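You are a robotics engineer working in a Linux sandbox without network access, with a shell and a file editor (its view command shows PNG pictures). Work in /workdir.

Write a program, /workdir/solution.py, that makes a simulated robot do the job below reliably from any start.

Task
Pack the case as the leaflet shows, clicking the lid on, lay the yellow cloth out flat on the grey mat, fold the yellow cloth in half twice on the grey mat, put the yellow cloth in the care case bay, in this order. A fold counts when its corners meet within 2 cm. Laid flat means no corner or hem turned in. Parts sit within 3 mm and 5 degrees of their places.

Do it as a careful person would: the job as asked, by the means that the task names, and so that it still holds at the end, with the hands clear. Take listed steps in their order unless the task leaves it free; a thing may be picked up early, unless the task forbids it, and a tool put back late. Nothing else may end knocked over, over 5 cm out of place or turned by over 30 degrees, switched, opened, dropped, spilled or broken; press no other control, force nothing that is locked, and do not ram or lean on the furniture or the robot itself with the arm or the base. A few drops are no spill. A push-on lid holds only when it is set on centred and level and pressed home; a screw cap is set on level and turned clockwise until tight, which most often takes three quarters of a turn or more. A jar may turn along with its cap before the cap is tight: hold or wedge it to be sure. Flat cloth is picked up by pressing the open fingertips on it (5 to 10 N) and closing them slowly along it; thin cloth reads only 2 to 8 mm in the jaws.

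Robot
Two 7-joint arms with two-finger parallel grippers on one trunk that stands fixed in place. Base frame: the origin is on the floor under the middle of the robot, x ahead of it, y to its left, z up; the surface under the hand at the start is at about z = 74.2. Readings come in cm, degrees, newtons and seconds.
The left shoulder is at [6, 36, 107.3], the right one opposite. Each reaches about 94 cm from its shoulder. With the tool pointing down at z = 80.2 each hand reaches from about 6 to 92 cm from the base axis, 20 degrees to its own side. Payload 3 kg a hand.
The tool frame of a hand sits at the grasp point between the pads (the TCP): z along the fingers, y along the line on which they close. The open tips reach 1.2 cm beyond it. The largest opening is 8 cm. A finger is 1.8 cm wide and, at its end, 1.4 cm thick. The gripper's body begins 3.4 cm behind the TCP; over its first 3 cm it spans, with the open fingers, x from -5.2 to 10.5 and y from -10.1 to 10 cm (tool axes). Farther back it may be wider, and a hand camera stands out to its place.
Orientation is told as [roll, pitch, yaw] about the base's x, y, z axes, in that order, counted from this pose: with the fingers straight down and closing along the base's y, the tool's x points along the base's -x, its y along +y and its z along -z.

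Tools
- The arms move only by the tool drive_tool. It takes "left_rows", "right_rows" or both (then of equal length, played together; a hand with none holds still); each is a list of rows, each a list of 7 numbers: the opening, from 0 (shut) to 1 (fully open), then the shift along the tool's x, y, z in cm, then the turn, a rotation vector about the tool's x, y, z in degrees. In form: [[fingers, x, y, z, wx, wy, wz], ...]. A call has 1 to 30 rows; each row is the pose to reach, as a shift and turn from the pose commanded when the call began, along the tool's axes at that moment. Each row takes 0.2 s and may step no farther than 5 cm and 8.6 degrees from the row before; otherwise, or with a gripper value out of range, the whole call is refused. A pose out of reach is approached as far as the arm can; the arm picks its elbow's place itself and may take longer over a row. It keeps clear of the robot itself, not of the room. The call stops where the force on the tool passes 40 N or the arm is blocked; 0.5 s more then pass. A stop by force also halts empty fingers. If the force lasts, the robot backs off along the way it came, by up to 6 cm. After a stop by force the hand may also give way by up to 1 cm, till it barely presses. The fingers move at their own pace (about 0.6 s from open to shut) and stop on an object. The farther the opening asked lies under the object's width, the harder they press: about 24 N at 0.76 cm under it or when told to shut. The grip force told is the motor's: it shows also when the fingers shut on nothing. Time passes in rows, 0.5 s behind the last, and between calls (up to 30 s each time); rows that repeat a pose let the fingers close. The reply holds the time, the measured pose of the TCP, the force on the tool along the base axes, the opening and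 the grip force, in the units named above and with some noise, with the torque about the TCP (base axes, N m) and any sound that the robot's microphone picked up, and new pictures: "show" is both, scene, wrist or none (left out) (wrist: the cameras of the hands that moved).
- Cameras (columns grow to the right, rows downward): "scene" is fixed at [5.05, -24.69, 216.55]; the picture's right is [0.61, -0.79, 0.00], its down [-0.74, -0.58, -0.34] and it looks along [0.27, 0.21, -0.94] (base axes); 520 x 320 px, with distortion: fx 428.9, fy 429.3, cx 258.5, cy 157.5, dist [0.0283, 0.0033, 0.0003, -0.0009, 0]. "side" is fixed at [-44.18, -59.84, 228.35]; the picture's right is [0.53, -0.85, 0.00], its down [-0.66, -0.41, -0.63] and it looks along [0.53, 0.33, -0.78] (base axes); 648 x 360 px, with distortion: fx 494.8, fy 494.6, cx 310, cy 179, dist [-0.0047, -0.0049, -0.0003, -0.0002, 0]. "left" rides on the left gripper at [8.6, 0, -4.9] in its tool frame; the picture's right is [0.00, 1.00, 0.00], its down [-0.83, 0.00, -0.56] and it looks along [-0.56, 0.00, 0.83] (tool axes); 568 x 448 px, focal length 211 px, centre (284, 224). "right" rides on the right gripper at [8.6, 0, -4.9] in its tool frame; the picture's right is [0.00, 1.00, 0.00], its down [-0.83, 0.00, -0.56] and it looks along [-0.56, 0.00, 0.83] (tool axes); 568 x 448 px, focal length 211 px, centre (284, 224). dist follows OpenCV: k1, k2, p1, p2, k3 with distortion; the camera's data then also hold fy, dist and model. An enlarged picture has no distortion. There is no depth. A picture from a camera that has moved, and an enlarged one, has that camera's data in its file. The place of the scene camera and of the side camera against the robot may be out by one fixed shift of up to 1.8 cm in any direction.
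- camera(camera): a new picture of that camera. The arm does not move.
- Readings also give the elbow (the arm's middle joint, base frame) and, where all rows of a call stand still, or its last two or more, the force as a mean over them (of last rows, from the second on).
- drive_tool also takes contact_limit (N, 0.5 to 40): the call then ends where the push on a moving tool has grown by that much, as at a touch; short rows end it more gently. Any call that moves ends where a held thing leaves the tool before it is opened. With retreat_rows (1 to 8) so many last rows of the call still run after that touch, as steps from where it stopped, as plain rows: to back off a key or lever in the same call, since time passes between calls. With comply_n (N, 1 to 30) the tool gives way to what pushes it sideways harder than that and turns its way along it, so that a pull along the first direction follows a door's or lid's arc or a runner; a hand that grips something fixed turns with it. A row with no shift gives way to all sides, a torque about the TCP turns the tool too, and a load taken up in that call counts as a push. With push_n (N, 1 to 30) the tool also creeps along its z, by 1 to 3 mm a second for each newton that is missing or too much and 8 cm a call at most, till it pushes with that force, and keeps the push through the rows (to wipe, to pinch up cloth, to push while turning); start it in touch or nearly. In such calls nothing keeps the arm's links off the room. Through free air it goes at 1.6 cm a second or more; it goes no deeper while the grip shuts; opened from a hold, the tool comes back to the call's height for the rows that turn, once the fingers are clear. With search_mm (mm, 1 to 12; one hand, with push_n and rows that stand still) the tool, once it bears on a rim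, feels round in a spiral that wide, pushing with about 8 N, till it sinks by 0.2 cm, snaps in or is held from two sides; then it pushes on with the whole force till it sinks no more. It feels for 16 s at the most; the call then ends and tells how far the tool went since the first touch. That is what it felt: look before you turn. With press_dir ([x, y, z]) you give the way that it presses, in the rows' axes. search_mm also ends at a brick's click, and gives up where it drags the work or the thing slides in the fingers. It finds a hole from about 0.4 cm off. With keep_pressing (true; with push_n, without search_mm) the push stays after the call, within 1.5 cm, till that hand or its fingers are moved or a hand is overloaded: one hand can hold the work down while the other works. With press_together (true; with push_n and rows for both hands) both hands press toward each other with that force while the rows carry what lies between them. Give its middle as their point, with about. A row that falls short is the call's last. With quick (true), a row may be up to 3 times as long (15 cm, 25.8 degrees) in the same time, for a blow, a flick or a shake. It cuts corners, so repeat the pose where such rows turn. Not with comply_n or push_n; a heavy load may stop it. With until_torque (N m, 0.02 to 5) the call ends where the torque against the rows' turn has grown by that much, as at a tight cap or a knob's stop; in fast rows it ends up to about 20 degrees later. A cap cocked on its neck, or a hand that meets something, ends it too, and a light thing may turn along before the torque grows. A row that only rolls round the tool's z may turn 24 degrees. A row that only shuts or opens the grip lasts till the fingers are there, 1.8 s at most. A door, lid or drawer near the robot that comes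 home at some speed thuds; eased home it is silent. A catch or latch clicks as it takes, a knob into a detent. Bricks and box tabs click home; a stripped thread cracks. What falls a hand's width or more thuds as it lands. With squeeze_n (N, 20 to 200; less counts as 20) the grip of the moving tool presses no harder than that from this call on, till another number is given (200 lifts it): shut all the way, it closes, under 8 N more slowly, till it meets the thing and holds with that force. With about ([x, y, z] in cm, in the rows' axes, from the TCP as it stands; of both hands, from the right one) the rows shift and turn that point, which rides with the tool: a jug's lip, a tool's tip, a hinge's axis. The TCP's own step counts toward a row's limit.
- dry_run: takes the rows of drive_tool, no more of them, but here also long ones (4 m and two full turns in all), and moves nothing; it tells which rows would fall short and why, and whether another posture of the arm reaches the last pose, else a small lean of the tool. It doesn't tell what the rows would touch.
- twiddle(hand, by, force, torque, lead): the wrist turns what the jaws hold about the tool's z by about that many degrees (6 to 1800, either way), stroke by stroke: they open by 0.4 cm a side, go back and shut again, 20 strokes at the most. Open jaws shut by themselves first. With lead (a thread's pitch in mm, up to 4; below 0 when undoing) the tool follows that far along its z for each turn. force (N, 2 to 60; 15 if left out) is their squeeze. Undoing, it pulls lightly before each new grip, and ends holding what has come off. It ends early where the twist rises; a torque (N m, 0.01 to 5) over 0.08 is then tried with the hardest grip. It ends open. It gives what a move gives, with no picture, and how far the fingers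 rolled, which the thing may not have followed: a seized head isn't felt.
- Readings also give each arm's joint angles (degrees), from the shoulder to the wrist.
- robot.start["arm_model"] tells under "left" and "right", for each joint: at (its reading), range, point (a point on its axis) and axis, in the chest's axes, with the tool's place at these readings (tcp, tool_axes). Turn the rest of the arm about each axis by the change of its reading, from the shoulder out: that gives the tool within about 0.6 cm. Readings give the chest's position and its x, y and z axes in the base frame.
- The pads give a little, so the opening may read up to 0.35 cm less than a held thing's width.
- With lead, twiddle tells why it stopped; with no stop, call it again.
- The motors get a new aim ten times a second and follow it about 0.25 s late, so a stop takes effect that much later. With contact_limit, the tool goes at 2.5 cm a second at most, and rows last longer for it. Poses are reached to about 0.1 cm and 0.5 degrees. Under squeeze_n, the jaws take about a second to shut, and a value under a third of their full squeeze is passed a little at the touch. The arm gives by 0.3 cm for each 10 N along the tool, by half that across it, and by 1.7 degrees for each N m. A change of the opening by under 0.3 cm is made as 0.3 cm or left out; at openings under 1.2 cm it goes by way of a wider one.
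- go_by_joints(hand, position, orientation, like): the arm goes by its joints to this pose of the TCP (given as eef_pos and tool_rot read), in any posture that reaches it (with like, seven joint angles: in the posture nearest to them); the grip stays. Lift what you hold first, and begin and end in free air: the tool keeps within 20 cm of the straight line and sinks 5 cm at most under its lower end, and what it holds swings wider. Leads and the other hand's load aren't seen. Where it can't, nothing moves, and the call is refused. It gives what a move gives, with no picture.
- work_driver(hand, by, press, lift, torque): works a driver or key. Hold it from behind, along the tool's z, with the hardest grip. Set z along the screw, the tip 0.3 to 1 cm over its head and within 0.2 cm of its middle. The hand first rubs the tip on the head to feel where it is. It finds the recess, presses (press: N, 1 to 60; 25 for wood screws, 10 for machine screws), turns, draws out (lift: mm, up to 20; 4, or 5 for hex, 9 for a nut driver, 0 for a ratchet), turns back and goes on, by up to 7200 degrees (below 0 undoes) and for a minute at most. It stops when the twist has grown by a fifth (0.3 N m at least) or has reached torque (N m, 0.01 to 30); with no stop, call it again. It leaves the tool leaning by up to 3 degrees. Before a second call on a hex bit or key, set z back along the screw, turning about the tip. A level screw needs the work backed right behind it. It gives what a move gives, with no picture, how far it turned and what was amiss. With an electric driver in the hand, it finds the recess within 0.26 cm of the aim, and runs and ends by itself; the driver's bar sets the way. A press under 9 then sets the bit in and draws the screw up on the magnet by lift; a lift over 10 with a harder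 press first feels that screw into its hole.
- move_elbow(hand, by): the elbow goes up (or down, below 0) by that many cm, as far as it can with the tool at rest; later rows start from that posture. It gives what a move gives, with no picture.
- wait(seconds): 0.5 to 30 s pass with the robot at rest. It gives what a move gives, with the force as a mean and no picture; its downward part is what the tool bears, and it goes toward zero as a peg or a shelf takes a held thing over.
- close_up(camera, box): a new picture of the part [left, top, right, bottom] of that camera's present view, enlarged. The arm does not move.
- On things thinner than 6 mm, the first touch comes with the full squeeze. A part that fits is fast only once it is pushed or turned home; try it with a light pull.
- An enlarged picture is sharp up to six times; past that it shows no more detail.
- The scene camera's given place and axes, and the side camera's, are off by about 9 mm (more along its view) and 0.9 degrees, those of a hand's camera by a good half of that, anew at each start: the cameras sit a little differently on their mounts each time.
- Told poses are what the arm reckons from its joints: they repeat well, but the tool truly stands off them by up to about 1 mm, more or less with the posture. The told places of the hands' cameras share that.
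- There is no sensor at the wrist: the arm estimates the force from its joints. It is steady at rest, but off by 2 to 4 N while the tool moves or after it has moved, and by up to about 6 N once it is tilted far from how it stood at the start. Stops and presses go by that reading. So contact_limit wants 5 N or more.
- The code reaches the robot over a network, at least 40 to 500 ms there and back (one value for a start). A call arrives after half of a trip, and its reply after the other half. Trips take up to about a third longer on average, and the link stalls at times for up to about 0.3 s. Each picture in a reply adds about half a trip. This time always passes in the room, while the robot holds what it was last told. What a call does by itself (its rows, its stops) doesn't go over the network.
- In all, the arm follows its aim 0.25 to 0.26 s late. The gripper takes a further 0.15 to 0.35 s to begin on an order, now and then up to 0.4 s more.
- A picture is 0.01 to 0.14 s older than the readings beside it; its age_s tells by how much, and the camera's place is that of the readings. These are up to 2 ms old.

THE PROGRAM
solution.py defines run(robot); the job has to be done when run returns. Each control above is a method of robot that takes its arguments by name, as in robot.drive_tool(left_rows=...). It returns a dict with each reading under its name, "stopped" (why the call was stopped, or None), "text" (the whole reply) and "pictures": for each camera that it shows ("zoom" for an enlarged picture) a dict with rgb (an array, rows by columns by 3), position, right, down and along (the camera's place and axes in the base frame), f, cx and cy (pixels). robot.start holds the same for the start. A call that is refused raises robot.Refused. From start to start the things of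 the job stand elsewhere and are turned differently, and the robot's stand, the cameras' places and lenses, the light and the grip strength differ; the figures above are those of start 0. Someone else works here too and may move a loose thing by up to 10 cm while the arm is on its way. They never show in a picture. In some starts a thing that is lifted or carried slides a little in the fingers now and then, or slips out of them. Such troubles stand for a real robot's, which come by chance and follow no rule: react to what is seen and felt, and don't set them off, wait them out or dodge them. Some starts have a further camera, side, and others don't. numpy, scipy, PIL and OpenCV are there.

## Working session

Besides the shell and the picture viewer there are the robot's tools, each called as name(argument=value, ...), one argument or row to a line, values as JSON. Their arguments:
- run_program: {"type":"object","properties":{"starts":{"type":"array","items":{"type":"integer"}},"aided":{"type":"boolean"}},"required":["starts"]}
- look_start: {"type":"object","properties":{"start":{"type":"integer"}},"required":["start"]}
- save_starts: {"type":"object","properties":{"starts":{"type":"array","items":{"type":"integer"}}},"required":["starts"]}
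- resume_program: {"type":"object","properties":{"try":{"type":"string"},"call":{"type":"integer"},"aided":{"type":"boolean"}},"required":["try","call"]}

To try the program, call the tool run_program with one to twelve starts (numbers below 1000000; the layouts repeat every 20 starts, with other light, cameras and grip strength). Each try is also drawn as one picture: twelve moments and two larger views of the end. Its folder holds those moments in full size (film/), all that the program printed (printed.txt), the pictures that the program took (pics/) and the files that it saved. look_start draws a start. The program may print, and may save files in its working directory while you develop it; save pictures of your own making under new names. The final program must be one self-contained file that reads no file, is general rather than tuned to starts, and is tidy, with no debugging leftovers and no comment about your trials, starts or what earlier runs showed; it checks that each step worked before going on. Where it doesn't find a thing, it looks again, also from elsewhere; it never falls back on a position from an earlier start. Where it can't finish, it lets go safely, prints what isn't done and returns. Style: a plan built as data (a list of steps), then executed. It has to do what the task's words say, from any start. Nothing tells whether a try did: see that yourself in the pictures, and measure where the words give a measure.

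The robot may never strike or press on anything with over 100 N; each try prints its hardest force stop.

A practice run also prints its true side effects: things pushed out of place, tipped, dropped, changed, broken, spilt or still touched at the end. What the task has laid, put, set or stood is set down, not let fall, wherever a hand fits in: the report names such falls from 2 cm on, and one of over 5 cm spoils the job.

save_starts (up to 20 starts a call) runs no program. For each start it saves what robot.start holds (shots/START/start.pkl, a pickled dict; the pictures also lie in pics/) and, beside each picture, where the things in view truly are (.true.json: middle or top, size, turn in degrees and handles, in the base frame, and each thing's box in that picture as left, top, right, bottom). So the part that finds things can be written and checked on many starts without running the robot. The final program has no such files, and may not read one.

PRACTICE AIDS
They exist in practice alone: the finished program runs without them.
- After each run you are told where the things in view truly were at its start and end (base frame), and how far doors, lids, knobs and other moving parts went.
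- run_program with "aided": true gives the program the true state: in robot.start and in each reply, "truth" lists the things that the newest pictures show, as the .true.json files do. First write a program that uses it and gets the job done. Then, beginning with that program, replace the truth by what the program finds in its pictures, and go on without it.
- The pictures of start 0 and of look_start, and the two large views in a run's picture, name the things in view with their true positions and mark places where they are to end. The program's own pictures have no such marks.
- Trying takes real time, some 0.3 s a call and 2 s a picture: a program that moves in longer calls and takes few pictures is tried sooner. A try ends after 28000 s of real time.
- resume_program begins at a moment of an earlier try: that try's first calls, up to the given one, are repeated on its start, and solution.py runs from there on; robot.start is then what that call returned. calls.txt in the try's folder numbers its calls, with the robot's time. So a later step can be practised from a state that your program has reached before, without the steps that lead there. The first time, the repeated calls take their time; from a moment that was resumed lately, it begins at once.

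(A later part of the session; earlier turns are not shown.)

```bash
cd /workdir && ls -la . src dev && wc -l src/* && cat src/s00_head.py src/s10_geom.py
```

```text
.:
total 96
drwxr-xr-x 10 agent agent  4096 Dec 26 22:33 .
drwxr-xr-x 22 root  root   4096 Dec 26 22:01 ..
drwxr-xr-x  2 agent agent  4096 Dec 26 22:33 __pycache__
drwxr-xr-x  2 agent agent  4096 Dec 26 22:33 dev
drwxr-xr-x  2 agent agent  4096 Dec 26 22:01 pics
drwxr-xr-x 21 agent agent  4096 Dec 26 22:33 runs
drwxr-xr-x 22 agent agent  4096 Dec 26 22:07 shots
-rw-r--r--  1 agent agent 55532 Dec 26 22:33 solution.py
drwxr-xr-x  2 agent agent  4096 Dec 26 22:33 src
drwxr-xr-x  3 agent agent  4096 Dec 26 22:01 start0
drwxr-xr-x  2 agent agent  4096 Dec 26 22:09 v

dev:
total 64
drwxr-xr-x  2 agent agent 4096 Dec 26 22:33 .
drwxr-xr-x 10 agent agent 4096 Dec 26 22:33 ..
-rw-r--r--  1 agent agent 1405 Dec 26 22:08 base0.py
-rw-r--r--  1 agent agent 4667 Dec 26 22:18 base1.py
-rw-r--r--  1 agent agent 1141 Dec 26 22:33 devhead.py
-rw-r--r--  1 agent agent  132 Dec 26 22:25 lib.py
-rwxr-xr-x  1 agent agent  180 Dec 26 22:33 mk.sh
-rw-r--r--  1 agent agent  704 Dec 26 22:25 t_cal.py
-rw-r--r--  1 agent agent 1591 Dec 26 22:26 t_case.py
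-rw-r--r--  1 agent agent 2195 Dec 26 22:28 t_col.py
-rw-r--r--  1 agent agent 1399 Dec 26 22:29 t_parts.py
-rw-r--r--  1 agent agent  978 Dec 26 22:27 t_side.py
-rw-r--r--  1 agent agent  541 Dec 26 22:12 tops.py
-rw-r--r--  1 agent agent 1645 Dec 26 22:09 util.py
-rw-r--r--  1 agent agent  235 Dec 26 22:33 x_pack.py

src:
total 76
drwxr-xr-x  2 agent agent  4096 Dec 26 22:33 .
drwxr-xr-x 10 agent agent  4096 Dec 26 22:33 ..
-rw-r--r--  1 agent agent   522 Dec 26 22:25 s00_head.py
-rw-r--r--  1 agent agent 10128 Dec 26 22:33 s10_geom.py
-rw-r--r--  1 agent agent 12906 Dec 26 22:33 s20_parts.py
-rw-r--r--  1 agent agent   895 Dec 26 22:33 s30_cloth.py
-rw-r--r--  1 agent agent  7282 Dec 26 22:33 s40_rig.py
-rw-r--r--  1 agent agent 22423 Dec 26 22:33 s50_pack.py
   20 src/s00_head.py
  236 src/s10_geom.py
  254 src/s20_parts.py
   18 src/s30_cloth.py
  152 src/s40_rig.py
  450 src/s50_pack.py
 1130 total
"""Pack a care case, then lay out, fold and stow its cloth, with two arms.

All lengths are in cm and all angles in degrees, in the robot's base frame.
The hand cameras are calibrated on the mat first; everything else is found in their pictures.
"""
from dataclasses import dataclass

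import cv2
import numpy as np
from scipy import ndimage, optimize
from scipy.spatial.transform import Rotation

HANDS = ("left", "right")
UP = np.array([0.0, 0.0, 1.0])


class Trouble(Exception):
    """A step cannot be completed."""


# ---------------------------------------------------------------- geometry and pictures

def unit(v):
    v = np.asarray(v, float)
    return v / max(np.linalg.norm(v), 1e-9)


def heading(degrees):
    return np.array([np.cos(np.radians(degrees)), np.sin(np.radians(degrees))])


def bearing(v):
    return float(np.degrees(np.arctan2(v[1], v[0])))


def wrap(degrees, period=360.0):
    return (degrees + period / 2) % period - period / 2


def left_of(v):
    return np.array([-v[1], v[0]])


def at(xy, z):
    """Points of the plane lifted to height z."""
    xy = np.asarray(xy, float)[..., :2]
    return np.concatenate([xy, np.broadcast_to(np.asarray(z, float)[..., None], xy.shape[:-1] + (1,))], -1)


def turn(vector_degrees):
    return Rotation.from_rotvec(np.asarray(vector_degrees, float), degrees=True).as_matrix()


def attitude(yaw=0.0, pitch=0.0, roll=0.0):
    """Tool axes (as columns) for the robot's roll, pitch and yaw; all zero is fingers down."""
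    return Rotation.from_euler("xyz", [roll, pitch, yaw], degrees=True).as_matrix() @ np.diag([-1.0, 1.0, -1.0])


@dataclass
class Frame:
    """A place and a direction on the table."""
    origin: np.ndarray
    yaw: float

    def world(self, ahead, left):
        return self.origin + np.multiply.outer(ahead, heading(self.yaw)) + np.multiply.outer(left, heading(self.yaw + 90))

    def local(self, xy):
        d = np.asarray(xy, float)[..., :2] - self.origin
        return np.stack([d @ heading(self.yaw), d @ heading(self.yaw + 90)], -1)


class Picture:
    """A hand camera's picture.

    `mount` corrects the told camera pose by a shift and a turn in camera axes.
    `grey` is the mat's colour in this camera and sets the white balance.
    """

    def __init__(self, data, mount=np.zeros(6), grey=np.full(3, 120.0)):
        self.rgb = np.asarray(data["rgb"], np.float32) * (120 / grey).astype(np.float32)
        self.f, self.centre = float(data["f"]), np.array([data["cx"], data["cy"]], float) - 0.5
        self.told_position = np.array(data["position"], float)
        self.told_axes = np.array([data["right"], data["down"], data["along"]], float).T
        self.remount(mount)

    def remount(self, mount):
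        self.position = self.told_position + self.told_axes @ mount[:3]
        self.axes = self.told_axes @ turn(mount[3:])
        return self

    def pixels(self, points):
        d = (np.asarray(points, float) - self.position) @ self.axes
        return self.centre + self.f * d[..., :2] / np.maximum(d[..., 2:], 1e-3)

    def on_plane(self, pixels, z):
        d = at((np.asarray(pixels, float) - self.centre) / self.f, 1.0) @ self.axes.T
        return (self.position + d * ((z - self.position[2]) / d[..., 2])[..., None])[..., :2]

    def colours(self, points, image=None):
        """What the picture shows at these points in space; NaN outside it."""
        image = self.rgb if image is None else image
        uv = self.pixels(points).astype(np.float32)
        flat = uv.reshape(-1, 2)
        rows = np.resize(flat, (-(-len(flat) // 1024), 1024, 2))
        out = cv2.remap(image, rows, None, cv2.INTER_LINEAR, borderMode=cv2.BORDER_REPLICATE)
        out = out.reshape((-1,) + image.shape[2:])[:len(flat)]
        out[((flat < 0) | (flat > np.array(image.shape[1::-1]) - 1)).any(1)] = np.nan
        return out.reshape(uv.shape[:-1] + image.shape[2:])

    def hide(self, corners, margin):
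        """Blanks the convex solid with these corners, widened by `margin` degrees."""
        mask = np.zeros(self.rgb.shape[:2], np.uint8)
        hull = cv2.convexHull(np.clip(self.pixels(corners), -2e4, 2e4).round().astype(np.int32))
        cv2.fillConvexPoly(mask, hull, 1)
        cv2.polylines(mask, [hull], True, 1, 1 + int(2 * self.f * np.radians(margin)))
        self.rgb[mask > 0] = np.nan

    def tones(self):
        """Per pixel, as logarithms: brightness against the mat, red against green, blue against green."""
        red, green, blue = np.moveaxis(np.log(blurred(self.rgb, 0.7) / 120 + 0.04), -1, 0)
        return np.dstack([green, red - green, blue - green])


class Grid:
    """A square patch of the table as an image: rows run along x, columns along y."""

    def __init__(self, centre, half, density):
        self.density, self.size = density, int(round(2 * half * density))
        self.corner = np.asarray(centre, float)[:2] - (self.size - 1) / 2 / density

    def places(self, cells=None):
        if cells is None:
            cells = np.stack(np.meshgrid(np.arange(self.size), np.arange(self.size), indexing="ij"), -1)
        return self.corner + np.asarray(cells, float) / self.density

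    def cells(self, xy):
        return (np.asarray(xy, float)[..., :2] - self.corner) * self.density

    def view(self, picture, z, image=None):
        return picture.colours(at(self.places(), z), image)


def box_corners(xs, ys, zs):
    return np.array([(x, y, z) for x in xs for y in ys for z in zs], float)


def blurred(image, sigma):
    return cv2.GaussianBlur(image, (0, 0), sigma)


def warmth(rgb):
    """Red against blue, whatever the brightness: low on grey, high on wood."""
    return (rgb[..., 0] - rgb[..., 2]) / (rgb[..., 0] + rgb[..., 2] + 10)


def peak(score):
    """The place of the highest score, to a fraction of a cell."""
    cell = np.array(np.unravel_index(np.argmax(score), score.shape))
    place = cell.astype(float)
    for axis, step in enumerate(np.eye(2, dtype=int)):
        if 0 < cell[axis] < score.shape[axis] - 1:
            a, b, c = score[tuple(cell - step)], score[tuple(cell)], score[tuple(cell + step)]
            place[axis] += np.clip(0.5 * (a - c) / min(a - 2 * b + c, -1e-9), -0.5, 0.5)
    return place, float(score[tuple(cell)])


def find_rectangle(contrast, grid, length, width, yaws):
    """The rectangle that is high in `contrast` within and low just outside, with its weakest side's step."""
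    contrast = np.nan_to_num(contrast, nan=float(np.nanmedian(contrast))).astype(np.float32)
    stencil = Grid((0, 0), np.hypot(length, width) / 2 + 2.5, grid.density)
    stencil.size |= 1
    offsets = stencil.places() - stencil.places().mean((0, 1))
    best = (-np.inf, None, 0.0)
    for yaw in yaws:
        local = Frame(np.zeros(2), yaw).local(offsets)
        sides = []
        for axis, sign in ((0, 1), (0, -1), (1, 1), (1, -1)):
            out = sign * local[..., axis] - (length, width)[axis] / 2
            kernel = -out * np.exp(-out ** 2 / 1.2) * (np.abs(local[..., 1 - axis]) < (width, length)[axis] / 2)
            kernel = np.where(kernel > 0, kernel / kernel[kernel > 0].sum(), -kernel / kernel[kernel < 0].sum())
            sides.append(cv2.filter2D(contrast, -1, kernel.astype(np.float32), borderType=cv2.BORDER_REPLICATE))
        cell, score = peak(np.mean(sides, 0) + np.min(sides, 0))
        if score > best[0]:
            weakest = float(np.min(sides, 0)[tuple(np.round(cell).astype(int))])
            best = (score, Frame(grid.places(cell), float(yaw)), weakest)
    return best[1], best[2]


# ---------------------------------------------------------------- the mat and the camera mounts

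MAT_SIDE = 36.0
MAT_THICKNESS = 0.2


def find_mat(picture, z):
    grid = Grid(picture.position, 60, 2.5)
    grey = -np.clip(warmth(grid.view(picture, z)), -0.3, 0.35)
    mat, _ = find_rectangle(grey, grid, MAT_SIDE, MAT_SIDE, np.arange(-44, 46, 3))
    mat, step = find_rectangle(grey, grid, MAT_SIDE, MAT_SIDE, mat.yaw + np.arange(-2, 2.1, 0.5))
    return mat if step > 0.04 else None


def mat_landmarks(pictures, mat, z):
    """Spots of the mat's grain that are seen in several pictures: (spot, picture, pixel) triples."""
    grid = Grid(mat.origin, 24, 6)
    patch, reach = 15, 24
    grains = []
    for picture in pictures:
        grey = np.log(picture.rgb.mean(2) + 10)
        view = grid.view(picture, z, grey)
        view = np.nan_to_num(view, nan=float(np.nanmean(view)))
        grains.append(np.clip(blurred(view, 0.8) - blurred(view, 4), -0.06, 0.06))
    sightings, spots = [], 0
    for first, grain in enumerate(grains):
        for ahead in np.arange(-14, 14.1, 4.6):
            for left in np.arange(-14, 14.1, 4.6):
                r, c = np.round(grid.cells(mat.world(ahead, left))).astype(int)
                sample = grain[r - patch:r + patch + 1, c - patch:c + patch + 1]
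                if min(r, c) < patch + reach or sample.std() < 0.003:
                    continue
                seen = [(first, np.array([r, c], float))]
                for other in range(first + 1, len(grains)):
                    area = grains[other][r - patch - reach:r + patch + reach + 1, c - patch - reach:c + patch + reach + 1]
                    cell, likeness = peak(cv2.matchTemplate(area, sample, cv2.TM_CCOEFF_NORMED))
                    if likeness > 0.6:
                        seen.append((other, cell + [r - reach, c - reach]))
                if len(seen) > 1:
                    sightings += [(spots, i, pictures[i].pixels(at(grid.places(cell), z))) for i, cell in seen]
                    spots += 1
    return sightings


def calibrate(pictures, mat, z):
    """The mount correction of one camera under which its pictures of the mat agree, and the error left."""
    mount, error = np.zeros(6), np.inf
    for _ in range(2):
        sightings = mat_landmarks([p.remount(mount) for p in pictures], mat, z)
        if len(sightings) < 60:
            return mount, np.inf
        spot, shown_in, pixel = (np.array(column) for column in zip(*sightings))
        origin = np.unique(spot, return_index=True)[1][spot]
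        later = origin != np.arange(len(spot))

        def gaps(trial):
            places = np.zeros((len(spot), 2))
            for i, picture in enumerate(pictures):
                places[shown_in == i] = picture.remount(trial).on_plane(pixel[shown_in == i], z)
            return (places - places[origin])[later].ravel()

        for scale in (0.5, 0.05):
            mount = optimize.least_squares(lambda m: np.r_[gaps(m), 0.03 * m], mount, loss="cauchy", f_scale=scale).x
        error = float(np.median(np.abs(gaps(mount))))
    return mount, error
```

```bash
cd /workdir && cat src/s20_parts.py src/s30_cloth.py
```

```text
# ---------------------------------------------------------------- the parts and the case

# Each colour as (middle, spread) of Picture.tones; further entries are the same colour under glare.
COLOURS = {
    "black": [((-0.90, 0.05, -0.05), (0.40, 0.07, 0.09)), ((-0.40, 0.00, 0.01), (0.16, 0.05, 0.05))],
    "bristle": [((-0.70, 0.08, -0.06), (0.30, 0.06, 0.07))],
    "green": [((-0.45, -0.42, -0.22), (0.45, 0.16, 0.12))],
    "cream": [((0.15, 0.06, -0.11), (0.30, 0.06, 0.08))],
    "brass": [((-0.55, 0.33, -0.60), (0.35, 0.08, 0.17))],
    "beech": [((-0.35, 0.23, -0.38), (0.35, 0.05, 0.11))],
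    "rouge": [((-0.60, 0.60, -0.15), (0.45, 0.12, 0.12))],
    "blue": [((-0.50, -0.35, 0.30), (0.50, 0.20, 0.17))],
    "wax": [((0.38, 0.14, -0.54), (0.25, 0.07, 0.16)), ((0.58, 0.08, -0.38), (0.15, 0.05, 0.09))],
    "red": [((-0.60, 0.77, -0.18), (0.45, 0.13, 0.12)), ((-0.20, 0.55, -0.08), (0.30, 0.10, 0.08)),
            ((0.12, 0.36, -0.01), (0.22, 0.08, 0.06))],
    "pine": [((0.25, 0.16, -0.30), (0.30, 0.07, 0.09))],
}


def likeness(tones, colour):
    misfit = np.min([(((tones - middle) / spread) ** 2).sum(-1) for middle, spread in COLOURS[colour]], 0)
    return np.exp(-0.25 * misfit).astype(np.float32)


@dataclass(frozen=True)
class Part:
    """A round part standing on its foot."""
    name: str
    profile: tuple  # (height, radius) from the foot up
    top: str        # the colour of its top
    bands: tuple    # (from, to, colour) up its side
    rings: tuple    # heights at which an edge runs round it
    grip: float     # height of the grasp point

    @property
    def height(self):
        return self.profile[-1][0]

    @property
    def radius(self):
        return max(r for _, r in self.profile)

    def radius_at(self, height):
        return np.interp(height, *zip(*self.profile), left=0.0, right=0.0)

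    @property
    def grip_width(self):
        return 2 * float(self.radius_at(self.grip - 0.6))


TIN = Part("wax tin", ((0, 2.5), (3.45, 2.5), (3.6, 2.45)), "wax", (), (3.6,), 3.4)
LID = Part("red lid", ((0, 2.7), (1.15, 2.7), (1.3, 2.55)), "red", (), (0.05, 1.15), 1.4)
BOTTLE = Part("polish bottle", ((0, 1.7), (6.2, 1.7), (7.2, 1.03), (8.6, 1.03), (8.7, 0.95)), "black",
              ((1.7, 5.6, "cream"), (5.7, 7.1, "green")), (1.6, 5.65, 7.2, 8.6), 6.0)
ROUGE = Part("rouge stick", ((0, 1.15), (5.8, 1.15), (6.1, 0.95)), "rouge",
             ((0.4, 4.2, "blue"),), (0.25, 4.3, 5.8), 5.4)
BRUSH = Part("wax brush", ((0, 0.88), (4.1, 0.88), (4.11, 0.92), (5.4, 0.92), (7.15, 1.15), (7.6, 0.9)), "bristle",
             ((0.3, 4.0, "beech"), (4.2, 5.3, "brass"), (5.6, 7.1, "bristle")), (0.05, 4.1, 5.4, 7.15), 4.9)
PARTS = (TIN, LID, BOTTLE, ROUGE, BRUSH)

CASE_LENGTH, CASE_WIDTH, CASE_HEIGHT = 29.0, 24.0, 3.4
CASE_FLOOR, CASE_RACK = 0.6, 2.05  # heights over the table of its floor and of the rack with the holes
BAY_MIDDLE = -3.9
HOLE_ROW = 9.97
HOLES = {BOTTLE: (8.6, 1.79), TIN: (2.03, 2.59), ROUGE: (-4.06, 1.25), BRUSH: (-8.92, 0.98)}  # (to the left, radius)


def standing_score(part, picture, tones, places, floor):
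    """How well the colours fit the part standing at each place, and how much the picture tells there."""
    towards = picture.position[:2] - places
    distance = np.linalg.norm(towards, axis=-1, keepdims=True) + 1e-6
    towards = towards / distance
    across = np.stack([-towards[..., 1], towards[..., 0]], -1)

    def seen(image, spots):
        values = [picture.colours(at(places + r * (np.cos(a) * towards + np.sin(a) * across), floor + h), image)
                  for h, r, a in spots]
        return np.mean(values, 0)

    image = likeness(tones, part.top)
    radius = part.profile[-1][1]
    inside = seen(image, [(part.height, radius * k, a) for k in (0.35, 0.8) for a in np.arange(0, 6.2, np.pi / 4)])
    rim = float(part.radius_at(part.height - 0.5)) + 0.55
    outside = seen(image, [(part.height - 0.2, rim, a) for a in np.linspace(1.5, 2 * np.pi - 1.5, 7)])
    score, weight = inside - outside, np.ones(inside.shape)
    slant = np.clip(distance[..., 0] / (picture.position[2] - floor - part.height / 2) / 0.4, 0, 1) ** 2
    for low, high, colour in part.bands:
        spots = [(h, part.radius_at(h), a) for h in np.linspace(low, high, 5)[1:-1] for a in (-0.6, 0, 0.6)]
        score = score + slant * seen(likeness(tones, colour), spots) / np.sqrt(len(part.bands))
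        weight = weight + slant / np.sqrt(len(part.bands))
    return np.nan_to_num(score), np.where(np.isnan(score), 0, weight)


def find_standing(part, pictures, centre, half, floor, taken=()):
    """The place within `half` of `centre` where the part seems to stand, and its score from 0 to 1."""
    grid = Grid(centre, half, 3)
    places = grid.places()
    scores, weights = zip(*(standing_score(part, p, p.tones(), places, floor) for p in pictures))
    score = sum(scores) / (sum(weights) + 0.15 * len(pictures))
    for other, xy in taken:
        score[np.linalg.norm(places - xy[:2], axis=-1) < other.radius + part.radius - 0.3] = 0
    cell, best = peak(score)
    return grid.places(cell), best


def behind(part, points, eye, margin):
    """Which points the part hides from the eye; all are given from its foot, along its own axes."""
    rays = (eye - points) / np.linalg.norm(eye - points, axis=1, keepdims=True)
    path = points[:, None] + rays[:, None] * np.arange(0.15, 12, 0.15)[None, :, None]
    radii = part.radius_at(path[..., 2])
    return ((np.linalg.norm(path[..., :2], axis=-1) < radii + margin) & (radii > 0)).any(1)


def outline(part, foot, axis, eye):
    """Visible edge points of the part and the direction of the edge at each, in its own axes; and those axes."""
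    sideways = unit(np.cross(axis, eye - foot))
    axes = np.stack([np.cross(sideways, axis), sideways, axis], 1)
    eye = (eye - foot) @ axes
    points, tangents = [], []
    for height in part.rings:
        angles = np.arange(0, 2 * np.pi, 0.1 if len(part.rings) < 3 else 0.2)
        points.append(at(part.radius_at(height) * np.stack([np.cos(angles), np.sin(angles)], 1), height))
        tangents.append(at(np.stack([-np.sin(angles), np.cos(angles)], 1), 0.0))
    heights = np.arange(0.3, part.height - 0.2, 0.25)
    radii = part.radius_at(heights)
    grazing = np.arccos(np.clip(radii / max(eye[0], 1e-6), -1, 1))
    for side in (1, -1):
        points.append(at(radii[:, None] * np.stack([np.cos(grazing), side * np.sin(grazing)], 1), heights))
        tangents.append(np.tile(UP, (len(heights), 1)))
    points, tangents = np.concatenate(points), np.concatenate(tangents)
    shown = ~behind(part, points, eye, -0.03)
    return points[shown], tangents[shown], axes


def edge_offsets(picture, tones, points, tangents, reach):
    """For each edge point: its pixel, the normal there, and the way along it to the strongest edge within `reach` cm."""
    pixels = picture.pixels(points)
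    along = picture.pixels(points + 0.01 * tangents) - pixels
    normals = np.stack([-along[:, 1], along[:, 0]], 1) / np.linalg.norm(along, axis=1, keepdims=True)
    scale = picture.f / np.linalg.norm(points - picture.position, axis=1).mean()
    steps = np.arange(-np.ceil(reach * scale) - 3, np.ceil(reach * scale) + 3.1, 0.5)
    uv = (pixels[:, None] + steps[None, :, None] * normals[:, None]).astype(np.float32)
    lines = cv2.remap(tones, uv, None, cv2.INTER_LINEAR, borderMode=cv2.BORDER_REPLICATE) * [1, 2, 2]
    strength = np.linalg.norm(ndimage.gaussian_filter1d(lines, 2.5, axis=1, order=1), axis=-1)
    shown = np.isfinite(strength).all(1) & ((pixels > 2) & (pixels < np.array(tones.shape[1::-1]) - 3)).all(1)
    strength[~shown] = 0
    strength *= np.exp(-0.5 * (steps / (reach * scale + 1)) ** 2)
    best = strength[:, 4:-4].argmax(1) + 4
    return pixels, normals, steps[best], strength.max(1), shown, scale


def fit_edges(picture, model, guess, reaches, stiffness=0.0):
    """Adjusts `guess` until the edges of model(guess) lie on the picture's; also gives the share that do."""
    tones, start = picture.tones(), np.array(guess, float)
    guess = start
    for reach in reaches:
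        place = model(guess)
        pixels, normals, offsets, strength, shown, scale = edge_offsets(picture, tones, *place(guess), reach)
        weights = np.clip(strength / 0.012, 0, 1)

        def misses(trial):
            return (((picture.pixels(place(trial)[0]) - pixels) * normals).sum(1) - offsets) / scale

        guess = optimize.least_squares(lambda t: np.r_[weights * misses(t), stiffness * (t - start)], guess,
                                       loss="cauchy", f_scale=max(0.025, reach / 5)).x
    return guess, float(np.sum((np.abs(misses(guess)) < 0.05) & (weights > 0.4)) / max(shown.sum(), 0.4 * len(shown)))


def fit_standing(part, picture, xy, floor):
    """The exact place of a standing part near `xy`, and the share of its edges that were found."""
    def model(near):
        points, tangents, axes = outline(part, at(near, floor), UP, picture.position)
        return lambda trial: (points @ axes.T + at(trial, floor), tangents @ axes.T)

    return fit_edges(picture, model, xy, (0.5, 0.3, 0.15, 0.1))


def fit_held(part, picture, tcp, tool):
    """Foot and axis of a part in the fingers, and the share of its edges found. It can slide and swing between them."""
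    def lie(trial):
        axis = tool @ turn([0, trial[2] * 10, 0]) @ -UP
        return tcp + tool @ [trial[0], 0, trial[1]] - part.grip * axis, axis

    def model(near):
        points, tangents, axes = outline(part, *lie(near), picture.position)

        def place(trial):
            turned = turn(tool[:, 1] * (trial[2] - near[2]) * 10) @ axes
            return points @ turned.T + lie(trial)[0], tangents @ turned.T
        return place

    fitted, share = fit_edges(picture, model, np.zeros(3), (0.3, 0.15, 0.08), 0.15)
    if share < 0.7:
        guesses = [(0, slide, swing) for slide in (0, 0.5, 1.0) for swing in (-1.6, -0.8, 0, 0.8, 1.6)]
        fitted, share = max([(fitted, share)] + [fit_edges(picture, model, g, (0.4, 0.2, 0.1), 0.05) for g in guesses],
                            key=lambda result: result[1])
    return *lie(fitted), share


def find_case(picture, table):
    """The case's rough frame, with `ahead` pointing from the bay to the holes."""
    grid = Grid(picture.position, 55, 2.5)
    pine = likeness(grid.view(picture, table + CASE_HEIGHT - 1, picture.tones()), "pine")
    case, step = find_rectangle(pine, grid, CASE_LENGTH, CASE_WIDTH, np.arange(-90, 90, 3))
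    if step < 0.1:
        return None
    return max((find_holes(picture, Frame(case.origin, case.yaw + flip), table, list(HOLES), 3.0, 6) for flip in (0, 180)),
               key=lambda result: result[1])[0]


def find_holes(picture, case, table, parts, shift, swing):
    """The frame near `case` in which these parts' holes look darkest against their rims, and by how much."""
    shade = picture.tones()[..., 0].copy()
    grid = Grid(case.world(HOLE_ROW, 0.0), shift, 5)
    ring = heading(np.arange(0, 360, 20)).T
    best = (case, -np.inf)
    for yaw in case.yaw + np.arange(-swing, swing + 0.1, 1.5):
        steps = []
        for left, radius in (HOLES[part] for part in parts):
            centres = (grid.places() + left * heading(yaw + 90))[:, :, None]
            inner, outer = (picture.colours(at(centres + r * ring, table + CASE_RACK), shade)
                            for r in (radius - 0.2, radius + 0.2))
            steps.append(np.clip(np.nan_to_num(outer - inner), -0.2, 0.2).mean(-1))
        cell, score = peak(np.mean(steps, 0))
        if score > best[1]:
            best = (Frame(grid.places(cell) - HOLE_ROW * heading(yaw), float(yaw)), score)
    return best


def fit_holes(picture, case, table, parts, standing=()):
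    """The case's exact frame from the rims of these parts' holes, and the share of the rims that was found.

    `standing` lists (part, foot) of upright parts that may hide some of the rims.
    """
    angles = np.arange(0, 360, 6)
    left = np.concatenate([np.full(len(angles), HOLES[part][0]) for part in parts])
    rims = np.concatenate([HOLES[part][1] * heading(angles).T for part in parts])
    tangents = at(np.tile(heading(angles + 90).T, (len(parts), 1)), 0.0)

    def points(trial):
        return at(Frame(trial[:2], trial[2]).world(0.0, left) + rims, table + CASE_RACK)

    def model(near):
        shown = np.ones(len(rims), bool)
        for part, foot in standing:
            shown &= ~behind(part, points(near) - foot, picture.position - foot, 0.2)
        shown |= shown.sum() < 10
        return lambda trial: (points(trial)[shown], tangents[shown])

    fitted, share = fit_edges(picture, model, [*case.world(HOLE_ROW, 0.0), case.yaw], (0.3, 0.15, 0.08, 0.08),
                              np.array([0, 0, 0.01 if len(parts) > 2 else 1.0]))
    return Frame(fitted[:2] - HOLE_ROW * heading(fitted[2]), float(fitted[2])), share


# ---------------------------------------------------------------- the cloth as pictures show it

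def yellowness(tones):
    """From 0 to 1: how far a colour lies from the table's, the mat's and the case's toward the cloth's."""
    return np.clip((-tones[..., 2] - 0.30) / 0.3, 0, 1) * (tones[..., 1] > 0.05) * (tones[..., 1] < 0.36)


def cloth_places(pictures, centre, table):
    """Places, 1 cm apart, of the largest patch that is yellow in all these pictures."""
    grid = Grid(centre, 45, 1)
    votes = np.array([grid.view(p, table + 1.5, yellowness(p.tones()).astype(np.float32)) for p in pictures])
    yellow = (np.nan_to_num(votes, nan=1).min(0) > 0.5) & np.isfinite(votes).any(0)
    labels, count = ndimage.label(ndimage.binary_opening(yellow))
    if not count:
        return np.zeros((0, 2))
    return grid.places()[labels == 1 + np.argmax(np.bincount(labels.ravel())[1:])]
```

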